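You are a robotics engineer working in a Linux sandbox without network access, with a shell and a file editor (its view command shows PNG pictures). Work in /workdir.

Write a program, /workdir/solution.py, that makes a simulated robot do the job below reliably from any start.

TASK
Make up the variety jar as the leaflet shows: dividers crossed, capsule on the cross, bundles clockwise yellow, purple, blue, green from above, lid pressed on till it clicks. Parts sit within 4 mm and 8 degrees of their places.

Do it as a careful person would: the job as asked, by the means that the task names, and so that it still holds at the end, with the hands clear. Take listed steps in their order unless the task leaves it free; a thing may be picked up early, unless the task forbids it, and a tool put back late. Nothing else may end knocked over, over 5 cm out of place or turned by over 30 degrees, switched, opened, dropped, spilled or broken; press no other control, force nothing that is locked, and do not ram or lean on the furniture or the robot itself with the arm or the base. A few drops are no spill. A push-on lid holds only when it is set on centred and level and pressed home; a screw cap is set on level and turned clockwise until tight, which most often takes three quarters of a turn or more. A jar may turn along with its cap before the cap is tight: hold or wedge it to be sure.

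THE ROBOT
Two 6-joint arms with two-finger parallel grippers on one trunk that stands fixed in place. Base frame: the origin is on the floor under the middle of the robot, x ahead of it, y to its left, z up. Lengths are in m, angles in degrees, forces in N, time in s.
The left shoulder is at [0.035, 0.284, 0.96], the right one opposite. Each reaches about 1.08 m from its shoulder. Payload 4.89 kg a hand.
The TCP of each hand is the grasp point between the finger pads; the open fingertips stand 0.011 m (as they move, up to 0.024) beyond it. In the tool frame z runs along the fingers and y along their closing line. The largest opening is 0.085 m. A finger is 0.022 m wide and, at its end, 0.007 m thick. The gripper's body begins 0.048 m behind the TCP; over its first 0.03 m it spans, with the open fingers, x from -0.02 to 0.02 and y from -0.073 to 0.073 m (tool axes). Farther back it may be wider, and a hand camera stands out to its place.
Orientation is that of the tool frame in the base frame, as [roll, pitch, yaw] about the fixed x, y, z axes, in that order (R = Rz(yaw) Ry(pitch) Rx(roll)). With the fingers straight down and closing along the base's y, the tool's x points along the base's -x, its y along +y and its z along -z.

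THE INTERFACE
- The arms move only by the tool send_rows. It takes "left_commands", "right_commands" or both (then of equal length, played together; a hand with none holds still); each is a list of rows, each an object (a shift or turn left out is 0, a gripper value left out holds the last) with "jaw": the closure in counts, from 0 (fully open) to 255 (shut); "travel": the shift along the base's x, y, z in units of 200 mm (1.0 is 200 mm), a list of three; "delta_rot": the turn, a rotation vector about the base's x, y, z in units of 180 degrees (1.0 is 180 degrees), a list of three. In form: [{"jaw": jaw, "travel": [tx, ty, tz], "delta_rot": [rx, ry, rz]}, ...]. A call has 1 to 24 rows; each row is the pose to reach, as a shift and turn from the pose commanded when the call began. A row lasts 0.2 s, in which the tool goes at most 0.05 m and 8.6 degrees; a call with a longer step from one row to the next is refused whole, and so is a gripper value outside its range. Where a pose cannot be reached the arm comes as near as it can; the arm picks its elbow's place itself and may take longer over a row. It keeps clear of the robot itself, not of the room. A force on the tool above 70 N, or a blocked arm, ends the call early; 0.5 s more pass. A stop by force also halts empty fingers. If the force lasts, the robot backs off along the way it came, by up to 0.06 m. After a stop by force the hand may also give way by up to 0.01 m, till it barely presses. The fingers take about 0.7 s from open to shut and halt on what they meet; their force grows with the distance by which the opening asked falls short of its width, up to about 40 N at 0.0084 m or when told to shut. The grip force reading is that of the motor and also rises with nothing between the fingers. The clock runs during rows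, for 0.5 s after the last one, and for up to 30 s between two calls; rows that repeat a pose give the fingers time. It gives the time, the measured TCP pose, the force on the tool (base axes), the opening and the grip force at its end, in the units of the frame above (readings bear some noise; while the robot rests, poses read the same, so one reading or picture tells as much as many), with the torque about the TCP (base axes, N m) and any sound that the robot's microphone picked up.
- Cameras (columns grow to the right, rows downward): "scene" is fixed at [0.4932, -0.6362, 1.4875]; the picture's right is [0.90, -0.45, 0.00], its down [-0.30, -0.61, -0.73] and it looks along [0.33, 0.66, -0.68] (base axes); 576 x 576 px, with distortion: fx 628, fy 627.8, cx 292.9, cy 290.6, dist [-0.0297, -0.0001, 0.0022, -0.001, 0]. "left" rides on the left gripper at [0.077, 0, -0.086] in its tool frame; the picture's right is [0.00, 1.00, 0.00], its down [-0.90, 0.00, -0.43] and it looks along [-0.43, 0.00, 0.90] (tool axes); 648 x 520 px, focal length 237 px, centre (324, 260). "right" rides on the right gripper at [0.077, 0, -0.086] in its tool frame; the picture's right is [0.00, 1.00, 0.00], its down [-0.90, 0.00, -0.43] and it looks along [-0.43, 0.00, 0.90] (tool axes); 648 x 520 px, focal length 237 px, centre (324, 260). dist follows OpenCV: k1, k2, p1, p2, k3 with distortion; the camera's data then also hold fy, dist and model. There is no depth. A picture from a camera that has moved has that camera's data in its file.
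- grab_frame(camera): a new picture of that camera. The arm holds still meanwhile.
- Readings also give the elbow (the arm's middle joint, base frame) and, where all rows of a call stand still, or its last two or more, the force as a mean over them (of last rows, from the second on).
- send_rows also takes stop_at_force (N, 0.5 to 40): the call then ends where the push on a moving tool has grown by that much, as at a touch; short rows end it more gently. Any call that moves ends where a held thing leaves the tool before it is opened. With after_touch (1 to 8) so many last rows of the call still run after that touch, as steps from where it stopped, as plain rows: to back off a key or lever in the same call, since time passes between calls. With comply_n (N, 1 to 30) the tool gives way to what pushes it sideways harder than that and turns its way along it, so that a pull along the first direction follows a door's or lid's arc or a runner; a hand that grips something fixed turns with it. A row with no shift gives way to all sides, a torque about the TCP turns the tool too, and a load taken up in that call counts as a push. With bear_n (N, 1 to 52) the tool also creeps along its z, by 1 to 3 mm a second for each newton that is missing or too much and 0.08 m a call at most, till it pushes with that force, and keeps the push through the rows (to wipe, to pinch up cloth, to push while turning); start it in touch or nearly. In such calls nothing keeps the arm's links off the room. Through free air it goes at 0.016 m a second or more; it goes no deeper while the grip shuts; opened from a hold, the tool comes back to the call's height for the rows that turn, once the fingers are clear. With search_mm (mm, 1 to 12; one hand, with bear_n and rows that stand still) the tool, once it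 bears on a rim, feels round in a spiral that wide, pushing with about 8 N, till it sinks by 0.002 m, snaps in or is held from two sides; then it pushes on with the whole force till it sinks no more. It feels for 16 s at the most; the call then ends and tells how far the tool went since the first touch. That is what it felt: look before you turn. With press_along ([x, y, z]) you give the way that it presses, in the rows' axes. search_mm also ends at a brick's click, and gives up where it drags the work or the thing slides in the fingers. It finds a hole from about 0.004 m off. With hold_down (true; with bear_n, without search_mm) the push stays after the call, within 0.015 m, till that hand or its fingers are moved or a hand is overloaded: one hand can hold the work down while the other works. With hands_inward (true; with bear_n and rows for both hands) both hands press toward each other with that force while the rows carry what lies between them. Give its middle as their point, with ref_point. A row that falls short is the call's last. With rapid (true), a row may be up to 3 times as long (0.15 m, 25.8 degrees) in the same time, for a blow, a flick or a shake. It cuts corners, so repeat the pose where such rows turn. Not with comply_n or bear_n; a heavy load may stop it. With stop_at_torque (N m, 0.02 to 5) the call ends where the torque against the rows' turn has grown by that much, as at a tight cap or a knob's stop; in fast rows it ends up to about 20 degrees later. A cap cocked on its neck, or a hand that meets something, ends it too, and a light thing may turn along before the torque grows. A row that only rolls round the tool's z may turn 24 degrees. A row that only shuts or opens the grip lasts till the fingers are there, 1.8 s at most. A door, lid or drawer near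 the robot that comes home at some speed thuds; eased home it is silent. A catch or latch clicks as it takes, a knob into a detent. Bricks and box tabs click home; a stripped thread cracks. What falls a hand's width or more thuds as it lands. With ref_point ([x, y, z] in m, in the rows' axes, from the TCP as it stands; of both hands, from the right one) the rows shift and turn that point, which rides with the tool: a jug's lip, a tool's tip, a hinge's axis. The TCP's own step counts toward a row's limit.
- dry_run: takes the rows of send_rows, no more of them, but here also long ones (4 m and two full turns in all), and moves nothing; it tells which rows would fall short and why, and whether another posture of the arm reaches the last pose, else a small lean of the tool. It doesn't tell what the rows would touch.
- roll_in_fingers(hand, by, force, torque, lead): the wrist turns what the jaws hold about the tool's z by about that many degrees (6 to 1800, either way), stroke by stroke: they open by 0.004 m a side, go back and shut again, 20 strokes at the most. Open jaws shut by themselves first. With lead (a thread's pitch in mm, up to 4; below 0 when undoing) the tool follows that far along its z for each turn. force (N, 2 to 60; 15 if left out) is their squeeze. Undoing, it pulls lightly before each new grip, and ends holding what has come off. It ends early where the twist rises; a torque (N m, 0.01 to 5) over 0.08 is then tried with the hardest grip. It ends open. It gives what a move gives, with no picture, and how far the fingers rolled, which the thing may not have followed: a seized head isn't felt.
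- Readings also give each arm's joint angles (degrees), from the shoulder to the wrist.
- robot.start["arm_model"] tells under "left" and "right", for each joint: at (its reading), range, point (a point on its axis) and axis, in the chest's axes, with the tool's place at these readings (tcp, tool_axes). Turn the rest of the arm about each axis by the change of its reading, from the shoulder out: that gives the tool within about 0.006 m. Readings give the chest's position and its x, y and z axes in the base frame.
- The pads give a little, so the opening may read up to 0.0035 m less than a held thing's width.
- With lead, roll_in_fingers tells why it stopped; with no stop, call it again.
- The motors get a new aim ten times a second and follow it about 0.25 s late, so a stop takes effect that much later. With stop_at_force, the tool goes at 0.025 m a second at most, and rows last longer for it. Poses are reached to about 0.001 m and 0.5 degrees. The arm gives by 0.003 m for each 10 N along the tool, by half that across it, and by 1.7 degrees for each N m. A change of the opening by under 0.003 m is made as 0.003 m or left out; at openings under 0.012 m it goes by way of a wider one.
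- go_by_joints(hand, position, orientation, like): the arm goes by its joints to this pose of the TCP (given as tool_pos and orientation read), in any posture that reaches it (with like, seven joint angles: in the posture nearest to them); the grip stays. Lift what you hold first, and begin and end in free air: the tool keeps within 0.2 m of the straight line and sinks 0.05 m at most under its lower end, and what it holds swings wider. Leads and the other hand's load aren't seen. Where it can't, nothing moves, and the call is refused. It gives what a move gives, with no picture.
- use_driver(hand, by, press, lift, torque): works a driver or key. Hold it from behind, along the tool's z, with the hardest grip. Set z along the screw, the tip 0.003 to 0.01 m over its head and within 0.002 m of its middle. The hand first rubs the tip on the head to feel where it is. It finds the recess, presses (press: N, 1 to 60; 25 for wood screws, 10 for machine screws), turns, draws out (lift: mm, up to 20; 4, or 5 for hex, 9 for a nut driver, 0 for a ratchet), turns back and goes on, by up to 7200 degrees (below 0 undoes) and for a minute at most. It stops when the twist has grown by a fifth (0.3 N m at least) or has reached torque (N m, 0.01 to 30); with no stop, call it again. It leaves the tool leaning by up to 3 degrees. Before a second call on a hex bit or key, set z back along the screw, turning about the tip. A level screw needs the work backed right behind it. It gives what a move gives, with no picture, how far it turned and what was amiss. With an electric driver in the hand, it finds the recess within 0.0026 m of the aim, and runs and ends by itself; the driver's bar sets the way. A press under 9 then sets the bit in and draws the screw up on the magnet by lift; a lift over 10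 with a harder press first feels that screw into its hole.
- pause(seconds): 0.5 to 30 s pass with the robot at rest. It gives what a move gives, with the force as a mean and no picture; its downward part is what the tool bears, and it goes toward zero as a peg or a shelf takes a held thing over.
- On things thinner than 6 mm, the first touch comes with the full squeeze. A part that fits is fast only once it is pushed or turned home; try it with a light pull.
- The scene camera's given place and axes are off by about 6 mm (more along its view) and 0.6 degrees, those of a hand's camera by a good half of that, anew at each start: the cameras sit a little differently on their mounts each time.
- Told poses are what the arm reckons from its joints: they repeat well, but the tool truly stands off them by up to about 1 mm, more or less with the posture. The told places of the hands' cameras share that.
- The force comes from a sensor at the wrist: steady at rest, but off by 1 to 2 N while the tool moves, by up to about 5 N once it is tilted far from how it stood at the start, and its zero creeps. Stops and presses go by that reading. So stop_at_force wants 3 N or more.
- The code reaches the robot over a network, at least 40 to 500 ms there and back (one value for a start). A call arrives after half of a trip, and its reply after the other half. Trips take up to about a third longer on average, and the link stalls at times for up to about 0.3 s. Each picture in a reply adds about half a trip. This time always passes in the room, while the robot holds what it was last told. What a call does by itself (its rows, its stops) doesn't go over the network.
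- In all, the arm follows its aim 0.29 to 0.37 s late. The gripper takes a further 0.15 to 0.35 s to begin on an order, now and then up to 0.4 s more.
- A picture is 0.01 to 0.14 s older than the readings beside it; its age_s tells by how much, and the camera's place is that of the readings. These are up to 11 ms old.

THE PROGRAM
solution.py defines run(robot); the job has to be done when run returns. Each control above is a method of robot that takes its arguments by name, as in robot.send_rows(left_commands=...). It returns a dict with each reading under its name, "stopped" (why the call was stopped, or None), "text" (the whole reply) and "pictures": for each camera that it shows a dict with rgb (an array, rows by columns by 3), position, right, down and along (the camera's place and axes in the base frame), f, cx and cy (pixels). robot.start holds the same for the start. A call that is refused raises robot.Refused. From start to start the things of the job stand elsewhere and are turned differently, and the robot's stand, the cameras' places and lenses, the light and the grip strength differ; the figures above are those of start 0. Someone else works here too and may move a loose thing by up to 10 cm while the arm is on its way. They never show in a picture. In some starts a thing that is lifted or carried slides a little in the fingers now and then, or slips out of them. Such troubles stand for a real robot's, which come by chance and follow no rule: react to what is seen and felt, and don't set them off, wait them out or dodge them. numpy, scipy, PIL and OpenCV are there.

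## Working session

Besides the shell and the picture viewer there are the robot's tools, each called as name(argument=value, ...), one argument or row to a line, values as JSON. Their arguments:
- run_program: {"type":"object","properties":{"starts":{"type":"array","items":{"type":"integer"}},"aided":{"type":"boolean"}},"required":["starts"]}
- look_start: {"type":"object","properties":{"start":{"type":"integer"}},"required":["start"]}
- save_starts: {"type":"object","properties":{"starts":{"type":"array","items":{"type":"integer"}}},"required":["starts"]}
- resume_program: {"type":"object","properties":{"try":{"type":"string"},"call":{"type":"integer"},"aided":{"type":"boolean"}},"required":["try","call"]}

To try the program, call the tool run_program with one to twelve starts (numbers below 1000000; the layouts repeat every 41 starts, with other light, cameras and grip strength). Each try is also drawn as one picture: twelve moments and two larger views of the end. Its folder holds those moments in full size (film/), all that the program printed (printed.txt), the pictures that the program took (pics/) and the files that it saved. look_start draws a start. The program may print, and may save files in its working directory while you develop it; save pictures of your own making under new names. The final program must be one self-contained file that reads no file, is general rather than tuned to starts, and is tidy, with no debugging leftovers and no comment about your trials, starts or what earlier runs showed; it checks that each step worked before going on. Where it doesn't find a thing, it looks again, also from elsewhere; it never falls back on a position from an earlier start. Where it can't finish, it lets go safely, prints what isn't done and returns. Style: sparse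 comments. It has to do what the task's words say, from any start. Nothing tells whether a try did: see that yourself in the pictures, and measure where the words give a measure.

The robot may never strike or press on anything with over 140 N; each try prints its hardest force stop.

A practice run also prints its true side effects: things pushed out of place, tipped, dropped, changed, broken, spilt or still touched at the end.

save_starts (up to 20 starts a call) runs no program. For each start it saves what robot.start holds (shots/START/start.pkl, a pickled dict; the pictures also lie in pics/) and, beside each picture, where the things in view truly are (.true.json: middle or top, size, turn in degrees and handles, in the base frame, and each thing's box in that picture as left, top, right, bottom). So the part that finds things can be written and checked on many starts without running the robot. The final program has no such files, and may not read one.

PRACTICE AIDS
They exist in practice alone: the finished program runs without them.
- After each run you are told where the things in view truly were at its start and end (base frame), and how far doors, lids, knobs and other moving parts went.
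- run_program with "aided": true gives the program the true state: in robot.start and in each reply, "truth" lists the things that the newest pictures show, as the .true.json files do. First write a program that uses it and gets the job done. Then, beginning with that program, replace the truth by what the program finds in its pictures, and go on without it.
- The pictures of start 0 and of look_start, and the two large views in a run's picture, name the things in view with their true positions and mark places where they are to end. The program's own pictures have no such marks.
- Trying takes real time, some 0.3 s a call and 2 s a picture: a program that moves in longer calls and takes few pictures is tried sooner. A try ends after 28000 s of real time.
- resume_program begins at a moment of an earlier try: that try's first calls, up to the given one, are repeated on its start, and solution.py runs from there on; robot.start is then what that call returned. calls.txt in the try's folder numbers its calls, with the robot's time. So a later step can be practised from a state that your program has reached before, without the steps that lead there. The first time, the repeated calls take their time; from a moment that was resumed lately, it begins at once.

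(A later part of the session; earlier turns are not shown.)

```bash
cd /workdir && cat src/e1_view.py src/e2_see.py src/e3_find.py src/e4_fit.py
```

```text
# Hue, its tolerance and the range of saturation, in log colour ratios about the paper's white.
TINTS = {"yellow": (-80, 13, 0.5, 9), "green": (-135, 30, 0.28, 9), "blue": (149, 30, 0.3, 9),
         "purple": (58, 28, 0.25, 9), "orange": (-47, 12, 0.65, 9), "pink": (-2, 22, 0.15, 0.6),
         "lid": (-22, 14, 0.42, 9), "wood": (-58, 12, 0.27, 0.7),
         "warm": (-42, 22, 0.3, 9), "white": (0, 360, -1, 0.085)}
WHITE_FROM_TABLE = np.array([-0.08, 0.13])


def ramp(value, width):
    return np.clip(0.5 + value / width, 0, 1)


def lift(xy, z):
    return np.concatenate([xy, np.broadcast_to(z, xy.shape[:-1])[..., None]], -1)


def grid(xs, ys, step):
    return np.stack(np.meshgrid(np.arange(*xs, step), np.arange(*ys, step), indexing="ij"), -1)


def circle(count):
    return unit(np.arange(count) * 360 / count).T


def rings(*profile, count=8):
    return np.vstack([lift(radius * circle(count if radius else 1), z) for radius, z in profile])


class View:
    """A picture from a hand's camera, with that hand's corrections applied."""

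    def __init__(self, picture, hand):
        self.hand, self.gap = hand, hand.gap
        self.tool, self.tool_axes = hand.position, hand.axes
        self.rgb = picture["rgb"].astype(np.float32)
        self.told_eye = np.array(picture["position"], float)
        self.told_axes = np.array([picture["right"], picture["down"], picture["along"]], float).T
        self.matrix = np.array([[picture["f"], 0, picture["cx"] - 0.5],
                                [0, picture.get("fy", picture["f"]), picture["cy"] - 0.5], [0, 0, 1]])
        if picture.get("dist") is not None:
            self.rgb = cv2.undistort(self.rgb, self.matrix, np.array(picture["dist"], float))
        self.masks = {}
        self.set_mount(hand.mount)

    def set_mount(self, mount):
        self.eye = self.told_eye + self.told_axes @ mount[:3]
        self.axes = self.told_axes @ Rotation.from_rotvec(mount[3:]).as_matrix()

    def pixels(self, points):
        local = (np.asarray(points) - self.eye) @ self.axes
        return (local @ self.matrix.T)[..., :2] / np.maximum(local[..., 2:], 1e-3)

    def ground(self, pixels, z):
        flat = (pixels - self.matrix[:2, 2]) / self.matrix.diagonal()[:2]
        rays = lift(flat, 1.0) @ self.axes.T
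        return (self.eye + rays * (z - self.eye[2]) / np.minimum(rays[..., 2:], -1e-3))[..., :2]

    def sample(self, image, points):
        pixels = self.pixels(points)
        return map_coordinates(image, [pixels[..., 1], pixels[..., 0]], order=1, cval=np.nan)

    def table_colour(self):
        cells = lift(grid((0.64, 0.95), (-0.5, 0.5), 0.01), TABLE)
        return np.array([np.nanmedian(self.sample(self.rgb[..., k] + self.blind, cells)) for k in range(3)])

    @cached_property
    def blind(self):
        """NaN where the hand's own fingers hide the scene, 0 elsewhere."""
        hidden = np.zeros(self.rgb.shape[:2], np.uint8)
        for part in finger_corners(self.gap):
            hull = cv2.convexHull(self.pixels(self.tool + part @ self.tool_axes.T).round().astype(np.int32))
            cv2.fillConvexPoly(hidden, hull, 1)
        hidden[410:] = 1
        return np.where(cv2.dilate(hidden, np.ones((9, 9))), np.nan, 0).astype(np.float32)

    @cached_property
    def tone(self):
        """Hue, saturation and brightness against the table's."""
        rgb = (cv2.GaussianBlur(self.rgb, (0, 0), 0.7) + 2) / (self.hand.table_colour + 2)
        a, b = (np.log(rgb[..., k] / rgb[..., 1]) - w for k, w in zip((0, 2), WHITE_FROM_TABLE))
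        return bearing([a, b]), np.hypot(a, b), rgb.max(2)

    def mask(self, tint):
        if tint not in self.masks:
            (hue, saturation, light), (middle, spread, low, high) = self.tone, TINTS[tint]
            self.masks[tint] = (ramp(spread - abs(wrap(hue - middle)), 8) * ramp(saturation - low, 0.3 * abs(low))
                                * ramp(high - saturation, 0.4 * high)
                                * ramp(light - (0.75 if tint == "white" else 0.2), 0.1) + self.blind)
        return self.masks[tint]


RIM_RADIUS = (JAR_INNER + JAR_OUTER) / 2


def rim_ridge(view, centres, rays, radii):
    """How much brighter it is than beside them at these radii round these centres, at the rim's height."""
    width = 0.0013 + 1.3 * (view.eye[2] - JAR_RIM) / view.matrix[0, 0]
    blue = np.log(view.rgb[..., 2] + 8) + view.blind
    inner, middle, outer = (view.sample(blue, lift(centres + rays * (radii + d), JAR_RIM)) for d in (-width, 0, width))
    return np.nan_to_num(middle - (inner + outer) / 2 - abs(inner - outer) / 4)


def trace_rim(view, guess):
    """The pixels along the jar's rim; None if it does not show."""
    rays = circle(72)
    centres = guess + grid((-0.014, 0.014), (-0.014, 0.014), 0.0007).reshape(-1, 1, 2)
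    centre = centres[rim_ridge(view, centres, rays, RIM_RADIUS).clip(0, 0.15).sum(1).argmax()]
    radii = RIM_RADIUS + np.linspace(-0.003, 0.003, 61)[:, None, None]
    ridge = rim_ridge(view, centre, rays, radii)
    best = ridge.argmax(0)
    clear = (ridge.max(0) > 0.08) & (best > 0) & (best < 60)
    if clear.sum() < 30:
        return None
    return view.pixels(lift(centre + rays * radii[best, 0], JAR_RIM))[clear]


def rim_misses(view, pixels, centre):
    return np.hypot(*(view.ground(pixels, JAR_RIM) - centre).T) - RIM_RADIUS


def fit_rim(view, guess):
    pixels = trace_rim(view, guess)
    if pixels is None:
        return None
    start = np.median(view.ground(pixels, JAR_RIM), 0)
    fit = least_squares(lambda c: rim_misses(view, pixels, c) / 0.0003, start, loss="soft_l1", x_scale=0.001)
    return fit.x if (abs(fit.fun) < 2.5).sum() > 30 else None


def calibrate(views, guess):
    """How the camera truly sits on its mount, and the jar's middle, from views of the rim."""
    state, spread = np.r_[np.zeros(6), guess], np.array([0.003] * 3 + [0.006] * 3)

    def misses(x):
        for view in views:
            view.set_mount(x[:6])
        return np.concatenate([rim_misses(view, pixels, x[6:]) / 0.0003 for view, pixels in traces]
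                              + [3 * x[:6] / spread])

    for _ in range(2):
        traces = [(view, pixels) for view in views if (pixels := trace_rim(view, state[6:])) is not None]
        if len(traces) < 3:
            return None
        state = least_squares(misses, state, loss="soft_l1", x_scale=0.001).x
    return state[:6], state[6:]


# What each thing looks like standing at the origin: a tint, whether it shows, and the points where.
LOOKS = {
    "jar": [("warm", True, rings((0, JAR_FLOOR), (0.03, JAR_FLOOR))),
            ("white", True, rings((0.066, HOLDER_TOP), count=12)),
            ("white", False, rings((0.09, TABLE)))],
    "lid": [("lid", True, rings((0.028, 0.746), (0.044, 0.746))),
            ("wood", True, rings((0.006, TABLE + LID_HEIGHT), count=4)),
            ("white", False, rings((0.066, TABLE)))],
    "capsule": [("white", True, rings((0.002, TABLE + CAPSULE_HEIGHT), count=3)),
                ("warm", True, rings((0.0085, TABLE + CAPSULE_HEIGHT - 0.002))),
                ("orange", True, rings((0.008, 0.758), (0.005, 0.752), count=4)),
                ("warm", False, rings((0.022, 0.75)))],
    "stand": [("warm", True, rings((0.012, STAND_TOP), (0.045, STAND_TOP))),
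              ("pink", True, rings((0.03, 0.79), (0.04, 0.81), (0.035, 0.83), count=12))],
    **{colour: [(colour, True, rings((0.007, 0.755), (0.007, 0.775), (0.007, 0.795), count=3)),
                (colour, True, rings((0.008, 0.825), (0.008, 0.84), count=4)),
                (colour, False, rings((0.032, 0.84)))] for colour in QUARTERS}}


def likeness(view, name, cells):
    """How much the picture looks as if the thing stood on each cell; NaN where it cannot tell."""
    score = 1.0
    for tint, shows, points in LOOKS[name]:
        values = view.sample(view.mask(tint), lift(cells, 0.0)[:, None] + points)
        known = np.isfinite(values).mean(1)
        share = np.nan_to_num(values).mean(1) / np.where(known > (0.5 if shows else 0), known, np.nan)
        score = score * (share if shows else 1 - share)
    return score


def around(middle, reach, step):
    return middle + grid((-reach, reach), (-reach, reach), step).reshape(-1, 2)


def vote(views, name, cells):
    """The cell that suits the two best views best, and its score."""
    scores = np.sort([np.nan_to_num(likeness(view, name, cells)) for view in views], 0)[-2:].mean(0)
    return cells[scores.argmax()], scores.max()


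def find_leaflet(views):
    """The ends of the leaflet's lower edge; None if it does not show."""
    step, half = 0.004, 0.145
    cells = grid((0.8, 1.25), (-0.55, 0.55), step)
    samples = np.array([view.sample(view.mask("white"), lift(cells, TABLE)) for view in views])
    white = np.nan_to_num(samples).sum(0) / np.isfinite(samples).sum(0).clip(1)
    offsets, best = grid((-40, 41), (-40, 41), 1) * step, (0.4, None)
    for yaw in range(-45, 46, 2):
        behind, along = offsets @ unit(yaw), abs(offsets @ unit(yaw + 90))
        kernel = np.sign(behind) * (abs(behind) < 0.016) * (along < half)
        score = cv2.filter2D(white, -1, kernel / (kernel > 0).sum(), borderType=cv2.BORDER_REPLICATE)
        if score.max() > best[0]:
            middle = cells.reshape(-1, 2)[score.argmax()]
            best = score.max(), (middle - half * unit(yaw + 90), middle + half * unit(yaw + 90))
    return best[1]


BUNDLE_OUTLINE = rings((0.018, -0.096), (0.018, -0.025), (0.0135, -0.007), count=24)
LID_OUTLINE = rings((0.051, -LID_HEIGHT), (LID_RADIUS, 0.012 - LID_HEIGHT), count=60)
FAN = circle(72)


def patch_reach(view, tint, points, margin):
    """How far the tint reaches in each direction of the picture, within a margin round the points."""
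    zoom, pixels = 3, view.pixels(points)
    low = np.clip(pixels.min(0) - margin - 2, 0, None).astype(int)
    high = np.clip(pixels.max(0) + margin + 3, 0, None).astype(int)
    window = np.nan_to_num(view.mask(tint)[low[1]:high[1], low[0]:high[0]])
    if min(window.shape) < 3:
        return None
    window = cv2.resize(window, None, fx=zoom, fy=zoom) > 0.5
    gate = np.zeros(window.shape, np.uint8)
    hull = cv2.convexHull(((pixels - low + 0.5) * zoom).astype(np.int32))
    cv2.fillConvexPoly(gate, hull, 1)
    cv2.polylines(gate, [hull], True, 1, int(2 * margin * zoom))
    count, labels, stats, _ = cv2.connectedComponentsWithStats(gate * window)
    areas = stats[1:, cv2.CC_STAT_AREA]
    if count < 2 or areas.max() < 8 * zoom ** 2:
        return None
    kept = np.r_[False, areas > 4 * zoom ** 2][labels].astype(np.uint8)
    edge = (cv2.convexHull(cv2.findNonZero(kept))[:, 0] + 0.5) / zoom - 0.5 + low
    return (edge @ FAN.T).max(0)


def fit_outline(views, tint, shape, start, spread, margins):
    """Fits the outline of the convex `shape(x)` to the tint's patch; gives x and the mean miss in pixels."""
    start, x = np.array(start, float), np.full(len(start) + 1, 0.05)

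    def misses(x):
        points = shape(start + x[:-1] * spread)
        return np.concatenate([((view.pixels(points) @ FAN.T).max(0) + x[-1] - reach)[shown] / 0.6
                               for view, reach, shown in patches] + [2 * x])

    for margin in margins:
        points, patches = shape(start + x[:-1] * spread), []
        for view in views:
            reach, pixels = patch_reach(view, tint, points, margin), view.pixels(points)
            if reach is None:
                continue
            beyond = pixels[(pixels @ FAN.T).argmax(0)] + 2 * FAN
            shown = np.isfinite(map_coordinates(view.blind, beyond.T[::-1], order=1, cval=np.nan))
            shown &= reach < (pixels @ FAN.T).max(0) + margin - 0.7
            if shown.sum() >= 18:
                patches.append((view, reach, shown))
        if not patches:
            return start, np.inf
        limit = np.r_[np.full(len(start), 4), 1]
        fit = least_squares(misses, x, bounds=(-limit, limit), loss="soft_l1")
        x = fit.x
    return start + x[:-1] * spread, 0.6 * abs(fit.fun[:-len(x)]).mean()


def fit_upright(view, tint, outline, top, rise=0.0002):
    """Where the top of an upright round part is, and the miss; its height may be off by `rise`."""
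    return fit_outline([view], tint, lambda x: x + outline, top, np.array([0.01, 0.01, rise]), (10, 4, 2.5))


def card_points(x, across, down):
    """Points on a card whose top edge has its middle at x[:3], and which has the yaw x[3] and the lean x[4]."""
    return x[:3] + np.c_[across, np.zeros(len(down)), np.negative(down)] @ (turn("z", x[3]) @ turn("x", x[4])).T


def fit_card(views, card):
    def shape(x):
        face = card_points(x, np.array([-1, 1, -1, 1]) * CARD / 2, [0, 0] + 2 * [CARD_TOP - STAND_TOP + 0.002])
        return np.vstack([face + side * point(0.001 * unit(x[3] + 90), 0) for side in (-1, 1)])
    return fit_outline(views, "pink", shape, card, np.array([0.01, 0.01, 0.0002, 10, 1.5]), (14, 6, 3))


def ridge(distance):
    return (1 - distance ** 2) * np.exp(-distance ** 2 / 2)


def match(view, image, middle, reach, size, step, patterns):
    """Slides patterns over the picture, laid flat at the height of `middle`; gives the best score, place and label.

    `patterns(offsets, blur)` yields labels and kernels.
    """
    inner, outer = round(size / step), round((size + reach) / step)
    cells = middle[:2] + grid((-outer, outer + 1), (-outer, outer + 1), 1) * step
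    flat = view.sample(image, lift(cells, middle[2]))
    nearest = distance_transform_edt(np.isnan(flat), return_distances=False, return_indices=True)
    filling = gaussian_filter(np.nan_to_num(flat[tuple(nearest)]), 0.003 / step)
    flat = np.where(np.isnan(flat), filling, flat).astype(np.float32)
    blur, best = 0.7 * (view.eye[2] - middle[2]) / view.matrix[0, 0], (-1.0, None, None)
    for label, kernel in patterns(grid((-inner, inner + 1), (-inner, inner + 1), 1) * step, blur):
        kernel = kernel - abs(kernel) * kernel.sum() / abs(kernel).sum()
        score = cv2.matchTemplate(flat, (2 * kernel / abs(kernel).sum()).astype(np.float32), cv2.TM_CCORR)
        if score.max() > best[0]:
            best = score.max(), cells[inner:-inner, inner:-inner].reshape(-1, 2)[score.argmax()], label
    return best


def fit_crimps(view, top, reach):
    """The score and the middle of the pentagon that a bundle's five crimped ends form."""
    def pentagons(offsets, blur):
        for phase in range(0, 72, 6):
            along = (offsets @ turn("z", phase)[:2, :2] @ circle(5).T).max(-1)
            yield phase, ridge((along - 0.012) / (blur + 0.0005)) * (np.linalg.norm(offsets, axis=-1) < 1.13 * along)
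    return match(view, np.log(view.rgb.min(2) + 12), top, reach, 0.02, 0.0003, pentagons)[:2]


def fit_disc(view, top, reach):
    """The score and the middle of the white disc on the capsule."""
    def disc(offsets, blur):
        distance = (np.linalg.norm(offsets, axis=-1) - 0.0066) / (blur + 0.0003)
        yield None, distance * np.exp(-distance ** 2 / 2)
    red, blue = view.rgb[..., 0], view.rgb[..., 2]
    return match(view, (red - blue) / (red + blue + 20), top, reach, 0.01, 0.0001, disc)[:2]


def fit_cross(view, jar):
    """The score, the middle and the yaw of the crossed dividers' top edges."""
    def crosses(offsets, blur):
        for yaw in np.arange(-14, 14.1, 1.0):
            distances = abs(offsets @ turn("z", yaw)[:2, :2])
            yield yaw, ridge(distances.min(-1) / (blur + 0.0005)) * (abs(distances.max(-1) - 0.03) < 0.017)
    return match(view, np.log(view.rgb[..., ::2].sum(2) + 20), point(jar, CROSS_TOP), 0.007, 0.05, 0.0003, crosses)


def fit_edge(view, jar):
    """The score, the middle and the yaw of the top edge of a lone divider in the jar."""
    def edges(offsets, blur):
        for yaw in range(0, 180, 2):
            along, across = abs(offsets @ turn("z", yaw)[:2, :2]).transpose(2, 0, 1)
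            ends = (along < 0.003) | (along > 0.051)
            yield yaw, ridge(across / (blur + 0.0005)) * np.where(ends, -1, 1) * (along < 0.055)
    return match(view, np.log(view.rgb[..., ::2].sum(2) + 20), point(jar, 0.849), 0.03, 0.055, 0.0005, edges)


def patches(view, tint, z, least):
    """The middle, the yaw and the sides of each large patch of the tint, laid flat at the height."""
    _, labels, stats, _ = cv2.connectedComponentsWithStats((view.mask(tint) > 0.5).astype(np.uint8))
    for label in 1 + np.flatnonzero(stats[1:, cv2.CC_STAT_AREA] > least):
        cells = view.ground(np.argwhere(labels == label)[:, ::-1], z)
        middle, sides, yaw = cv2.minAreaRect(cells.astype(np.float32) * 1000)
        yield np.array(middle) / 1000, yaw + 90 * (sides[1] > sides[0]), np.sort(sides) / 1000


def share(view, tint, points):
    return np.nan_to_num(view.sample(view.mask(tint), points)).mean()


def slot_contrast(view, card, low, high):
    """How much the card's middle differs from its face, between these distances from its top edge."""
    across, down = np.meshgrid(np.linspace(-0.009, 0.009, 19), np.linspace(low, high, 6))
    spots = card_points(card, across.ravel(), down.ravel()).reshape(6, 19, 3)
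    profile = np.array([view.sample(np.log(view.rgb[..., k] + 8), spots).mean(0) for k in range(3)]).T
    return np.linalg.norm(profile[7:12] - np.r_[profile[:3], profile[-3:]].mean(0), axis=1).max()


def standing_cards(view):
    """The dividers that stand in the wooden stand and show a face, by name."""
    cards = {}
    for middle, yaw, sides in patches(view, "pink", 0.83, 120):
        if not 0.075 < sides[1] < 0.15:
            continue
        card, miss = fit_card([view], np.r_[middle, CARD_TOP, yaw, 0])
        face = card_points(card, *grid((-0.045, 0.046), (0.005, 0.07), 0.01).reshape(-1, 2).T)
        beside = [lift(card[:2] + grid((-0.04, 0.041), (y, y + 0.003), 0.004) @ turn("z", -card[3])[:2, :2], STAND_TOP)
                  for y in (-0.012, 0.012)]
        if (miss < 2 and share(view, "pink", face) > 0.8 and max(share(view, "warm", p) for p in beside) > 0.7
                and 0.025 < abs((view.eye - card[:3])[:2] @ unit(card[3] + 90)) < 0.17):
            slot_up = slot_contrast(view, card, 0, 0.02) > 0.65 * slot_contrast(view, card, 0.055, 0.072)
            cards[FIRST if slot_up else SECOND] = card
    return cards


def slit_yaw(view, top):
    """The yaw of the slits in the capsule's foot."""
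    foot = top - CAPSULE_HEIGHT * UP
    facing, angles = bearing(view.eye - foot), np.arange(-64, 65.0)
    wall = np.array([lift(CAPSULE_RADIUS * unit(facing + angles).T, z) for z in (0.003, 0.0045, 0.006)])
    red = np.nan_to_num(view.sample(view.rgb[..., 0] - view.rgb[..., 1], foot + wall)).mean(0)
    gaps = 1 - red / maximum_filter1d(red, 41).clip(1)
    yaws = np.arange(-45, 45, 0.5)
    weights = np.exp(-(wrap(angles - yaws[:, None], 90) / 8) ** 2) * np.cos(np.radians(angles))
    return facing + yaws[(weights @ gaps / weights.sum(1)).argmax()]
```

```bash
cd /workdir && cat src/f_scene.py src/z_dev.py build.sh
```

```text
HEADINGS = range(-90, 91, 30)
OPEN_HAND = gripper_points(FULL_GAP)
TABLE_CELLS = grid((0.6, 1.1), (-0.68, 0.68), 0.004).reshape(-1, 2)
TOPS = {"jar": JAR_RIM, "stand": STAND_TOP, "capsule": TABLE + CAPSULE_HEIGHT, "lid": TABLE + LID_HEIGHT,
        **dict.fromkeys(QUARTERS, BUNDLE_TOP)}
LEAST_LIKENESS = {"jar": 0.35, "stand": 0.06, "capsule": 0.03, "lid": 0.3, **dict.fromkeys(QUARTERS, 0.1)}


def measure(view, name, top):
    """The top of a round part that stands near `top`; None if it does not show there."""
    if name == "lid":
        top, miss = fit_upright(view, "warm", LID_OUTLINE, top)
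        return top if miss < 1.2 else None
    score, middle = fit_disc(view, top, 0.01) if name == "capsule" else fit_crimps(view, top, 0.026)
    return point(middle, top[2]) if score > (0.09 if name == "capsule" else 0.2) else None


class Scene:
    """What is known of the table, and the looks that keep it up to date."""

    def __init__(self, robot):
        self.robot = robot
        self.hands = [Hand(robot, "left"), Hand(robot, "right")]
        self.out = list(self.hands)
        self.tops, self.card_yaws, self.placed = {}, {}, []
        self.jar = self.holder = self.leaflet = self.stand = self.inside = None
        self.surveys = 0

    def use(self, hand):
        """Clears the table for this hand."""
        for other in self.out:
            if other is not hand:
                other.park()
        self.out = [hand] if hand else []

    def snap(self, hand, tag=""):
        reply = self.robot.grab_frame(camera=hand.side)
        SAVE(hand, reply, tag)  # dev
        return View(reply["pictures"][hand.side], hand)

    def obstacles(self, but=None):
        solids = [lambda p: p[:, 2] - TABLE + 0.008,
                  cylinder(self.jar, JAR_OUTER, JAR_RIM), cylinder(self.holder, HOLDER_RADIUS, HOLDER_TOP)]
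        if self.leaflet:
            solids.append(board(*self.leaflet))
        if self.stand:
            solids.append(block(*self.stand, np.array([0.06, 0.05]), STAND_TOP))
        for name, top in self.tops.items():
            if name in self.card_yaws and name != but:
                solids.append(block(top[:2], self.card_yaws[name], np.array([CARD / 2, 0.002]), top[2]))
            elif name not in (but, "stand"):
                radius = {"lid": LID_RADIUS, "capsule": CAPSULE_RADIUS}.get(name, BUNDLE_RADIUS)
                solids.append(cylinder(top[:2], radius, top[2]))
        return solids

    def look(self, hand, eye, headings=HEADINGS, leans=(0, 7, 14), tag=""):
        """Takes a picture with the camera as near to `eye` as the arm allows."""
        poses, solids = [], self.obstacles()
        for heading, lean in itertools.product(headings, leans):
            axes = attitude(heading, lean)
            wanted = eye - axes @ CAMERA
            position = hand.within_reach(wanted, axes)
            cost = np.linalg.norm(position - wanted) + abs(heading) / 5000 + lean / 2000
            unfit = hand.spare(position, axes) < 0 or hand.clearance(position, axes, OPEN_HAND, solids) < 0.015
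            poses.append((cost + unfit, position, axes))
        self.use(hand)
        hand.travel(*min(poses, key=lambda pose: pose[0])[1:], level=0.94, gap=FULL_GAP)
        return self.snap(hand, tag)

    def off_jar(self, cells):
        return cells if self.jar is None else cells[np.hypot(*(cells - self.jar).T) > JAR_OUTER]

    def survey(self):
        """Looks over the whole table, each time from other places, and notes what stands where."""
        places = [((0.79, 0.42), (0.77, 0.11)), ((0.7, 0.3), (0.74, -0.03)),
                  ((0.8, 0.53), (0.81, 0.23))][self.surveys % 3]
        self.surveys += 1
        views = []
        for hand in sorted(self.hands, key=lambda hand: hand not in self.out):
            self.use(hand)
            for x, y in places:
                hand.travel(np.array([x, -y * hand.inward, 1.11]), attitude(0, 6), gap=FULL_GAP)
                views.append(self.snap(hand, "survey"))
            if hand.table_colour is None:
                hand.table_colour = np.mean([view.table_colour() for view in views[-2:]], 0)
        self.leaflet = find_leaflet(views) or self.leaflet
        for name in LOOKS:
            if name not in self.placed and (name != "jar" or self.jar is None):
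                middle, score = vote(views, name, self.off_jar(TABLE_CELLS))
                self.tops.pop(name, None)
                if score > LEAST_LIKENESS[name]:
                    self.tops[name] = point(middle, TOPS[name])
        if "jar" in self.tops:
            self.jar = self.holder = self.tops.pop("jar")[:2]
        return views

    def calibrate(self):
        """Finds the jar and, from its rim, how each camera sits on its hand."""
        pending = list(self.hands)
        for _ in range(3):
            self.survey()
            for hand in pending[::-1] if self.jar is not None else ():
                views = [self.look(hand, point(self.jar - back * unit(heading), height), [heading], tag="cal")
                         for heading, back, height in ((0, 0.02, 1.14), (0, 0.09, 1.04), (80, 0.02, 1.04),
                                                       (0, 0.02, 1.04), (-80, 0.02, 1.04))]
                found = calibrate(views, vote(views[:1], "jar", around(self.jar, 0.03, 0.003))[0])
                if found:
                    hand.mount, self.jar = found
                    self.holder = self.jar
                    pending.remove(hand)
            if not pending:
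                return
            self.jar = None
        raise Trouble("the jar was not found")

    def inspect(self, hand):
        """The view into the jar by this hand, taken anew if anything has been put in since."""
        if self.inside is None or self.inside.hand is not hand:
            for headings in (HEADINGS, (-75, 75)):
                view = self.look(hand, point(self.jar, 1.04), headings, [0], tag="inside")
                middle = fit_rim(view, self.jar)
                if middle is not None:
                    self.jar, self.inside = middle, view
                    return view
            raise Trouble("the jar's rim does not show")
        return self.inside

    def cross(self, hand):
        """The middle and the yaw of the crossed dividers; None if they are not crossed."""
        score, middle, yaw = fit_cross(self.inspect(hand), self.jar)
        return (middle, yaw) if score > 0.22 else None

    def nearer(self, place):
        return self.hands[int(place[1] < 0)]

    def locate_card(self, name, hand):
        for back in (0.06, 0.11, -0.06):
            middle = self.tops.get(name, self.tops.get("stand"))
            if middle is None:
                break
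            heading = wrap(self.card_yaws.get(name, 90) + 90, 180)
            view = self.look(hand, point(middle[:2] - back * unit(heading), 1.03), [heading], tag="stand")
            cards = {key: card for key, card in standing_cards(view).items()
                     if key not in self.placed and np.linalg.norm(card[:2] - self.jar) > HOLDER_RADIUS}
            for key, card in cards.items():
                self.tops[key], self.card_yaws[key] = card[:3], card[3]
            if len(cards) == 2:
                self.stand = (cards[FIRST][:2] + cards[SECOND][:2]) / 2, cards[FIRST][3]
            if name in cards and np.linalg.norm(self.tops[name][:2] - middle[:2]) < 0.07:
                return True
        return False

    def relocate(self, name, view):
        """Measures a round part anew, near where it stood; False if it is not to be seen."""
        top = self.tops.pop(name)
        middle, score = vote([view], name, self.off_jar(around(top[:2], 0.13, 0.004)))
        found = measure(view, name, point(middle, top[2])) if score > LEAST_LIKENESS[name] else None
        if found is not None:
            self.tops[name] = found
        return found is not None

    def locate(self, name, hand):
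        """Measures the part from close by."""
        if name in (FIRST, SECOND):
            if self.locate_card(name, hand):
                return
        else:
            for _ in range(3):
                top = self.tops[name]
                aside = unit(bearing(top[:2] - self.jar) + 90)
                aside *= 0.07 * np.sign(aside @ (hand.base - top)[:2]) * (name == "capsule")
                eye = point(top[:2] + aside, 1.025)
                if not self.relocate(name, self.look(hand, eye, tag="top_" + name)):
                    break
                if np.linalg.norm(self.tops[name] - top) < 0.02:
                    return
        self.forget(name)
        raise Trouble("it is not where it was")

    def forget(self, name):
        self.tops.pop(name, None)
        self.card_yaws.pop(name, None)

    def unmoved(self, name, view):
        """Whether the part still stands where it was measured."""
        top = self.tops[name]
        if name in self.card_yaws:
            edge = top + lift(grid((-0.045, 0.046), (-0.003, 0.0031), 0.001) @ turn("z", -self.card_yaws[name])[:2, :2], 0.0)
            pink = view.sample(view.mask("pink"), edge)
            return np.nan_to_num(pink).max(1)[np.isfinite(pink).all(1)].mean() > 0.6
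        if name in QUARTERS:
            seen, miss = fit_upright(view, name, BUNDLE_OUTLINE, top)
            return miss < 14 and np.linalg.norm(seen - top) < 0.012
        seen = measure(view, name, top)
        if seen is not None:
            self.tops[name] = seen
        return seen is not None and np.linalg.norm(seen - top) < 0.003


import pickle as _pk
_n = [0]
np.set_printoptions(precision=3, suppress=True)
def NOTE(*a): print(*a, end="; ")
def LOG(hand, reply, pose, options):
    s = reply["stopped"]
    if s and "changed by as much" not in str(s): print("   !", hand.side, s, hand.position, hand.gap, "t", reply["t"])
    if reply.get("heard") and "snap" not in str(reply["heard"]): print("   heard", reply["heard"], reply["t"])
def SAVE(hand, o, tag):
    _n[0] += 1
    pic = dict(o["pictures"][hand.side]); pic["png"] = cv2.imencode(".png", pic.pop("rgb"))[1]
    _pk.dump(dict(pic=pic, p=hand.position, R=hand.axes, gap=hand.gap, side=hand.side, mount=hand.mount, tc=hand.table_colour, truth=o.get("truth")), open(f"{_n[0]:03d}_{hand.side}_{tag.replace(' divider', '')}.pkl", "wb"))
#!/bin/bash
cd /workdir/src && cat a_base.py b_shape.py c_hand.py d_plan.py e1_view.py e2_see.py e3_find.py e4_fit.py f_scene.py g_job.py z_dev.py > ../solution.py && python3 -m py_compile ../solution.py && wc -l ../solution.py
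```

```bash
cd /workdir && cat src/g_job.py
```

```text
def spiral(radius, step, bias=(0.0, 0.0)):
    """Offsets within the radius, the nearest to `bias` first."""
    count = round(radius / step)
    cells = grid((-count, count + 1), (-count, count + 1), 1).reshape(-1, 2) * step
    cells = cells[np.hypot(*cells.T) < 1.01 * radius]
    return cells[np.argsort(np.hypot(*(cells - bias).T) * cells.any(1), kind="stable")]


class Job(Scene):
    def __init__(self, robot):
        super().__init__(robot)
        self.origin, self.clicked = None, False

    def take(self, name, plan, opening, lift=0.06):
        """Grips the part by the plan's grasp; gives the grasp, the part's top and a picture of it in the fingers."""
        hand = plan(self.hands).hand
        self.inspect(hand)
        self.locate(name, hand)
        grasp = plan([hand])
        for rise in (lift, grasp.depth + 0.012):
            pose = grasp.pose(self.tops[name] + rise * UP, grasp.heading)
            if rise == lift:
                hand.travel(*pose, gap=opening)
            else:
                hand.approach(*pose, 5)
            if not self.unmoved(name, self.snap(hand, "pre_" + name)):
                raise Trouble("it has moved")
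        top = self.tops[name]
        self.origin = grasp.pose(top, grasp.heading)
        if not (hand.move(*self.origin, step=0.02, stop_at_force=6) and hand.grip(grasp.width)):
            hand.open(opening)
            raise Trouble("the fingers missed it")
        view = self.snap(hand, "grip_" + name)
        self.forget(name)
        hand.shift(lift * UP, step=0.02)
        return grasp, top, view

    def withdraw(self, hand):
        hand.move(hand.within_reach(point(hand.aim, max(0.945, hand.aim[2] + 0.02)), hand.aim_axes), step=0.015)

    def let_go(self, hand):
        """Sets a held part back where it came from, and lifts the hand clear."""
        if hand.held:
            position, axes = self.origin
            with suppress(Trouble):
                hand.travel(position + 0.03 * UP, axes, level=1.02)
                hand.lower(position[2] - 0.002, 3)
            hand.open(hand.gap + 0.016)
        self.withdraw(hand)

    def take_card(self, name, settings):
        def plan(hands):
            grasps = [Grasp(hand, 0, lean, offset, depth, 0.002) for hand in hands for lean in range(-10, 36, 5)
                      for offset in (-0.008, 0, 0.008, 0.016, 0.024) for depth in (0.015, 0.024)]
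            headings = [wrap(self.card_yaws[name]), wrap(self.card_yaws[name] + 180)]
            return best_grasp(grasps, self.tops[name], headings, 0.03, 0.045, self.obstacles(name), settings)
        return self.take(name, plan, 0.03, 0.045)[0]

    def enter(self, hand, pose, along):
        """Brings a divider through the jar's mouth; gives the shift along its width that this took."""
        position, axes = pose(JAR_RIM + 0.025)
        hand.travel(position, axes, level=position[2])
        self.snap(hand, "over")  # dev
        for shift in np.outer([0, 0.002, -0.002, 0.004, -0.004, 0.007, -0.007], along):
            hand.move(position + shift, axes)
            if hand.follow([(p + shift, r) for p, r in map(pose, (JAR_RIM, JAR_RIM - 0.015))], stop_at_force=3):
                return shift
            hand.shift(0.005 * UP)
        raise Trouble("it does not pass the rim")

    def first_divider(self):
        """It goes in leaning toward the robot, so that it settles that way."""
        def pose(grasp, heading, foot):
            sunk = (JAR_RIM - foot) / (JAR_RIM - JAR_FLOOR)
            tilt = turn("y", -10 + 7 * sunk)
            return grasp.pose(point(self.jar + [0.007 * sunk, 0], foot) + CARD * tilt @ UP, heading, tilt)

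        def settings(grasp):
            for heading in (-90, 90):
                yield heading, [pose(grasp, heading, z) for z in (JAR_FLOOR + 0.001, 0.8, 0.85, JAR_RIM + 0.025)], \
                    [jar_wall(self.jar)]

        grasp = self.take_card(FIRST, settings)
        hand, heading = grasp.hand, grasp.goal_heading
        shift = self.enter(hand, lambda foot: pose(grasp, heading, foot), [0, 1, 0])
        poses = [pose(grasp, heading, z) for z in np.linspace(JAR_RIM - 0.025, JAR_FLOOR + 0.001, 9)]
        hand.follow([(p + shift, r) for p, r in poses], stop_at_force=3)
        if hand.position[2] > poses[-1][0][2] + grasp.depth:
            raise Trouble("it sticks in the jar")
        hand.open(0.013)
        hand.shift(0.03 * UP, step=0.005)

    def second_divider(self):
        """Short strokes against the leaning first divider stand that up till the slots mesh."""
        def pose(grasp, foot):
            return grasp.pose(point(self.jar, foot + CARD), 0)

        def lowest(grasp):
            return JAR_FLOOR + grasp.depth + 0.006

        def settings(grasp):
            yield 0, [pose(grasp, z) for z in (lowest(grasp) - 0.003, JAR_RIM + 0.025)], [jar_wall(self.jar)]

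        grasp = self.take_card(SECOND, settings)
        hand = grasp.hand
        shift = self.enter(hand, lambda foot: pose(grasp, foot), [1, 0, 0])
        goal, axes = pose(grasp, lowest(grasp))
        goal = goal + shift
        ahead = np.array([0.001, 0, 0]) * (-1 if fit_edge(self.inspect(hand), self.jar)[1][0] > self.jar[0] else 1)
        hand.move(point(goal, pose(grasp, 0.815)[0][2]), step=0.02, stop_at_force=3)
        hand.move(point(goal - 2 * ahead, hand.aim[2]))
        log = []  # dev
        for cycle in range(16):
            hand.lower(goal[2], 3)
            log.append(round(hand.position[2] - goal[2] + lowest(grasp), 3))  # dev
            if hand.position[2] < goal[2] + 0.004:
                break
            stroke = (1, -1, -3, -3, -1, 1, 3) if cycle else (-1, 1, 3)
            hand.follow([(point(goal + k * ahead, hand.position[2] + 0.0002), axes) for k in stroke])
        else:
            NOTE("mesh", np.array(log))  # dev
            raise Trouble("the slots do not mesh")
        NOTE("mesh", len(log))  # dev
        hand.move(point(goal - 1.5 * ahead, hand.aim[2]))
        hand.open(0.013)

    def free_spot(self, near, but):
        cells = lift(grid((0.66, 0.82), (-0.4, 0.4), 0.01).reshape(-1, 2), 0.745)
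        room = np.min([solid(cells) for solid in self.obstacles(but)[1:]], 0)
        return cells[np.argmax(room.clip(0, 0.09) - 0.1 * np.hypot(*(cells - near)[:, :2].T)), :2]

    def set_capsule_aside(self):
        """Takes it at a slant out of a cramped place and stands it in the open."""
        spot = point(self.free_spot(self.tops["capsule"], "capsule"), TOPS["capsule"])
        solids = [lambda p, solid=solid: solid(p) + 0.003 for solid in self.obstacles("capsule")]

        def pose(grasp, heading, rise):
            return replace(grasp, roll=grasp.roll / 2).pose(spot + rise * UP, heading)

        def settings(grasp):
            for heading in range(-150, 151, 30):
                yield heading, [pose(grasp, heading, rise) for rise in (0, 0.16)], solids

        def plan(hands):
            grasps = [Grasp(hand, 0, lean, offset, 0.008, 0.018, roll) for hand in hands for lean in range(-10, 56, 5)
                      for offset in (-0.0075, 0, 0.0075) for roll in (0, 15, -15, 29, -29)]
            return best_grasp(grasps, self.tops["capsule"], range(-175, 180, 5), 0.03, 0.06, solids, settings)

        grasp = self.take("capsule", plan, 0.03)[0]
        NOTE(grasp.hand.side, grasp.heading, grasp.lean, grasp.roll, grasp.offset, grasp.hand.gap)  # dev
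        grasp.hand.travel(*pose(grasp, grasp.goal_heading, 0.015))
        grasp.hand.lower(grasp.hand.aim[2] - 0.022, 3)
        grasp.hand.open(0.034)
        self.withdraw(grasp.hand)
        self.tops["capsule"] = spot

    def capsule(self):
        def settings(grasp):
            for heading in (-45, 0, 45):
                yield heading, [grasp.pose(point(self.jar, z), heading) for z in (0.866, 0.925)], [jar_wall(self.jar)]

        def plan(hands):
            grasps = [Grasp(hand, 0, lean, 0, 0.012, 0.018) for hand in hands for lean in range(-10, 26, 5)]
            return best_grasp(grasps, self.tops["capsule"], range(-165, 180, 15), 0.036, 0.06,
                              self.obstacles("capsule"), settings)

        try:
            self.locate("capsule", self.nearer(self.tops["capsule"]))
            plan(self.hands)
        except OutOfReach:
            self.set_capsule_aside()
        grasp, top, view = self.take("capsule", plan, 0.032)
        hand = grasp.hand
        cross, yaw = self.needed_cross(hand)
        heading = grasp.goal_heading + wrap(grasp.heading + yaw - slit_yaw(view, top) - grasp.goal_heading, 90)
        resting = point(cross, CROSS_TOP + CAPSULE_HEIGHT)
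        hand.travel(*grasp.pose(resting + 0.05 * UP, heading))
        for twist in (0, 4, -4):
            hand.move(*grasp.pose(resting + 0.016 * UP, heading))
            view = self.snap(hand, "near_capsule")
            sights = {slide: fit_disc(view, resting + (0.016 - slide) * UP, 0.001)
                      for slide in np.arange(-0.004, 0.0111, 0.001)}
            slide = max(sights, key=lambda slide: sights[slide][0])
            heading += wrap(yaw - slit_yaw(view, point(sights[slide][1], resting[2] + 0.016 - slide)), 90)
            for offset in spiral(0.0025, 0.0011):
                position, axes = grasp.pose(resting + point(offset, slide), heading + twist)
                hand.move(position + 0.0025 * UP, axes)
                hand.sink(position[2] - CAPSULE_SLOT - 0.002, 4)
                if hand.position[2] < position[2] - 0.007:
                    NOTE("peck", twist, offset * 1000, "slide %.0f sunk %.1f" % (slide * 1000, (position[2] - hand.position[2]) * 1000))  # dev
                    hand.open(0.028)
                    self.straighten(hand)
                    return
                hand.move(position + 0.0025 * UP)
        raise Trouble("it does not slip onto the cross")

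    def straighten(self, hand):
        """Turns the cross square by the capsule, round which the open fingers stand."""
        position, axes = hand.aim, hand.aim_axes
        for _ in range(3):
            self.withdraw(hand)
            self.inside = None
            cross, yaw = self.needed_cross(hand)
            if abs(yaw) < 3:
                return
            NOTE("straighten", yaw)  # dev
            hand.travel(position, axes, gap=0.028)
            if hand.grip(2 * CAPSULE_RADIUS):
                axes = turn("z", -yaw) @ axes
                hand.move(position, axes)
            hand.open(0.028)

    def needed_cross(self, hand):
        cross = self.cross(hand)
        if cross is None:
            raise Trouble("the dividers are not crossed")
        return cross

    def quarter(self, colour, hand):
        """The spot in a bundle's quarter that is as far from the dividers as from the wall."""
        cross, yaw = self.needed_cross(hand)
        outward = turn("z", yaw)[:2, :2] @ QUARTERS[colour]
        reach = JAR_INNER - BUNDLE_RADIUS - (cross - self.jar) @ outward / np.sqrt(2)
        return cross + outward * (reach + BUNDLE_RADIUS + 0.001) / (1 + np.sqrt(2))

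    def bundle(self, colour):
        """The fingers do not fit into the jar beside it, so it slides down the last part of the way."""
        def settings(grasp):
            spot = self.jar + 0.022 * np.array(QUARTERS[colour])
            for heading in range(-90, 91, 15):
                yield heading, [grasp.pose(point(spot, z), heading) for z in (0.915, 1.02)], \
                    [cylinder(self.jar, JAR_OUTER, JAR_RIM)]

        def plan(hands):
            grasps = [Grasp(hand, 0, lean, 0, 0.018, 0.0375) for hand in hands for lean in range(0, 36, 5)]
            return best_grasp(grasps, self.tops[colour], range(-90, 91, 15), 0.06, 0.06, self.obstacles(colour), settings)

        spot = self.quarter(colour, plan(self.hands).hand)
        grasp = self.take(colour, plan, 0.06)[0]
        hand, outward = grasp.hand, np.array(QUARTERS[colour])
        high, axes = grasp.pose(point(spot, JAR_RIM + BUNDLE_HEIGHT + 0.022), grasp.goal_heading)
        low = grasp.pose(point(spot, JAR_RIM + 0.003 + grasp.depth + 0.011 * np.sin(np.radians(grasp.lean))), 0)[0][2]
        hand.travel(high, axes, level=high[2])
        self.snap(hand, "over")  # dev
        offset = np.zeros(2)
        for depth, bias in ((high[2] - 0.035, -0.001 * outward), (low, 0.001 * outward)):
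            for step in offset + spiral(0.0045, 0.0015, bias):
                hand.move(point(high[:2] + step, hand.aim[2]))
                if hand.lower(depth, 3):
                    if step.any(): NOTE("bundle search", round(depth, 3), step * 1000)  # dev
                    offset = step
                    break
                hand.shift(0.003 * UP)
            else:
                raise Trouble("it does not go into its quarter")
        hand.open(hand.gap + 0.001)
        hand.open(0.046)
        self.centre_bundles()

    def sight_bundle(self, colour, hand):
        """The middle of the bundle in that quarter and the shift to its place; None if it is not there."""
        goal = (self.quarter(colour, hand) + self.jar + 0.022 * np.array(QUARTERS[colour])) / 2
        score, middle = fit_crimps(self.inspect(hand), point(goal, BUNDLE_SEAT), 0.007)
        return (middle, goal - middle) if score > 0.28 else None

    def centre_bundles(self):
        for sense in (0, 1, -1, 1, -1):
            hand, self.inside = self.out[0], None
            self.withdraw(hand)
            sights = list(filter(None, (self.sight_bundle(colour, hand) for colour in QUARTERS)))
            if not any(self.walk(middle, shift, sense) for middle, shift in sights if np.linalg.norm(shift) > STRAY):
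                return

    def walk(self, middle, shift, sense):
        """Shifts a bundle in the jar: the shut fingertips press beside its middle and turn it about that spot."""
        hand, shape, options = self.nearer(middle), gripper_points(0.0), []
        solids = [jar_wall(self.jar), cylinder(self.jar, CAPSULE_RADIUS - 0.001, CAPSULE_SEAT - 0.003)]
        for lean in (0, 5, 10, 15, 20):
            touch = np.array([0.011 * (lean > 0), 0, tip_length(0.0)])
            for angle, arm, heading in itertools.product(range(0, 360, 15), (0.009, 0.012), range(-75, 76, 15)):
                way = shift @ unit(angle + 90)
                if abs(way) > 0.6 * np.linalg.norm(shift):
                    swing = np.clip(np.degrees((1.4 if lean else 1.15) * way / arm), -25, 25)
                    pivot = point(middle - arm * unit(angle), BUNDLE_SEAT)
                    turns = [attitude(heading + swing * t, lean) for t in np.linspace(0, 1, 7)]
                    poses = [(pivot - axes @ touch, axes) for axes in turns]
                    room = min(merit(hand, [pose], shape, solids) for pose in poses[::6])
                    options.append((room + (10 * abs(way) + sense * way) / np.linalg.norm(shift) + 100 * arm, poses))
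            score, poses = max(options, key=lambda option: option[0])
            if score > -np.inf:
                break
        else:
            return False
        NOTE("walk", (middle - self.jar) * 1000, shift * 1000, "%.1f" % score, lean, sense, np.round(bearing(middle - poses[0][0][:2])), np.round([heading_of(poses[k][1]) for k in (0, -1)]))  # dev
        self.use(hand)
        position, axes = poses[0]
        hand.travel(position + 0.008 * UP, axes, gap=0.0)
        if not hand.lower(position[2] - 0.004, 3):
            hand.bear(poses, 6)
        hand.lift_off(0.014)
        return True

    def lid(self):
        seat = LID_SEAT + LID_HEIGHT

        def settings(grasp):
            for heading in range(-90, 91, 15):
                yield heading, [grasp.pose(point(self.jar, z), heading) for z in (seat, 0.95)], \
                    [cylinder(self.jar, JAR_OUTER, JAR_RIM)]

        def plan(hands):
            grasps = [Grasp(hand, 0, lean, 0, 0.018, 0.0253) for hand in hands for lean in range(0, 26, 5)]
            return best_grasp(grasps, self.tops["lid"], range(-90, 91, 15), 0.05, 0.06, self.obstacles("lid"), settings)

        grasp = self.take("lid", plan, 0.05)[0]
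        hand = grasp.hand
        position, axes = grasp.pose(point(self.jar, seat), grasp.goal_heading)
        hand.travel(position + 0.038 * UP, axes)
        self.snap(hand, "over")  # dev
        for offset in spiral(0.003, 0.0015):
            hand.move(point(position[:2] + offset, hand.aim[2]))
            hand.heard = ""
            hand.lower(position[2] - 0.025, 3)
            NOTE("%.1f" % ((hand.position - position)[2] * 1000))  # dev
            for force, rows in ((19, 5), (30, 10)):
                with suppress(Trouble):
                    hand.bear(rows * [(hand.aim, hand.aim_axes)], force)
                self.clicked = "snap" in hand.heard
                if self.clicked:
                    NOTE("lid", offset * 1000, force, "%.1f" % ((hand.position - position)[2] * 1000))  # dev
                    hand.open(0.045)
                    hand.lift_off(0.035)
                    return
            NOTE("lid no", offset * 1000, "%.1f" % ((hand.position - position)[2] * 1000), hand.force)  # dev
            hand.lift_off(0.03)
        raise Trouble("it does not click home")

    def in_place(self, name, hand):
        """Whether the part shows in its place in the jar."""
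        if name == "lid":
            view = self.look(hand, point(self.jar, 1.08), tag="inside")
            top, miss = fit_upright(view, "warm", LID_OUTLINE, point(self.jar, LID_SEAT + LID_HEIGHT), 0.01)
            return self.clicked and miss < 2 and np.linalg.norm(top[:2] - self.jar) < 0.005
        view = self.inspect(hand)
        if name == FIRST:
            score, middle, yaw = fit_edge(view, self.jar)
            return score > 0.13 and abs(yaw - 90) < 7
        cross = self.cross(hand)
        if cross is None:
            return False
        if name == SECOND:
            return abs(cross[1]) < 7
        if name == "capsule":
            return fit_disc(view, point(cross[0], CAPSULE_SEAT), 0.002)[0] > 0.15
        return self.sight_bundle(name, hand) is not None

    def find(self, name):
        if name in (FIRST, SECOND) and name not in self.tops and "stand" in self.tops:
            self.locate_card(name, self.nearer(self.tops["stand"]))
        if name not in self.tops:
            self.survey()
        if name not in self.tops:
            raise Trouble("it was not found")

    def place(self, name, step):
        for _ in range(8):
            try:
                self.find(name)
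                step()
            except Trouble as trouble:
                print(f"{name}: {trouble}")
                if isinstance(trouble, OutOfReach):
                    self.forget(name)
            with suppress(Trouble):
                hand, self.inside = self.out[0], None
                self.let_go(hand)
                if name not in self.tops and self.in_place(name, hand):
                    self.placed.append(name)
                    return
        raise Trouble("too many attempts")

    def run(self):
        steps = {FIRST: self.first_divider, SECOND: self.second_divider, "capsule": self.capsule,
                 **{colour: partial(self.bundle, colour) for colour in QUARTERS},
                 "lid": self.lid}
        try:
            self.calibrate()
            for name, step in steps.items():
                self.place(name, step)
        except Trouble as trouble:
            print(f"Stopped ({trouble}). Not done:", ", ".join(name for name in steps if name not in self.placed))
        with suppress(Trouble):
            self.use(None)


def run(robot):
    Job(robot).run()
```

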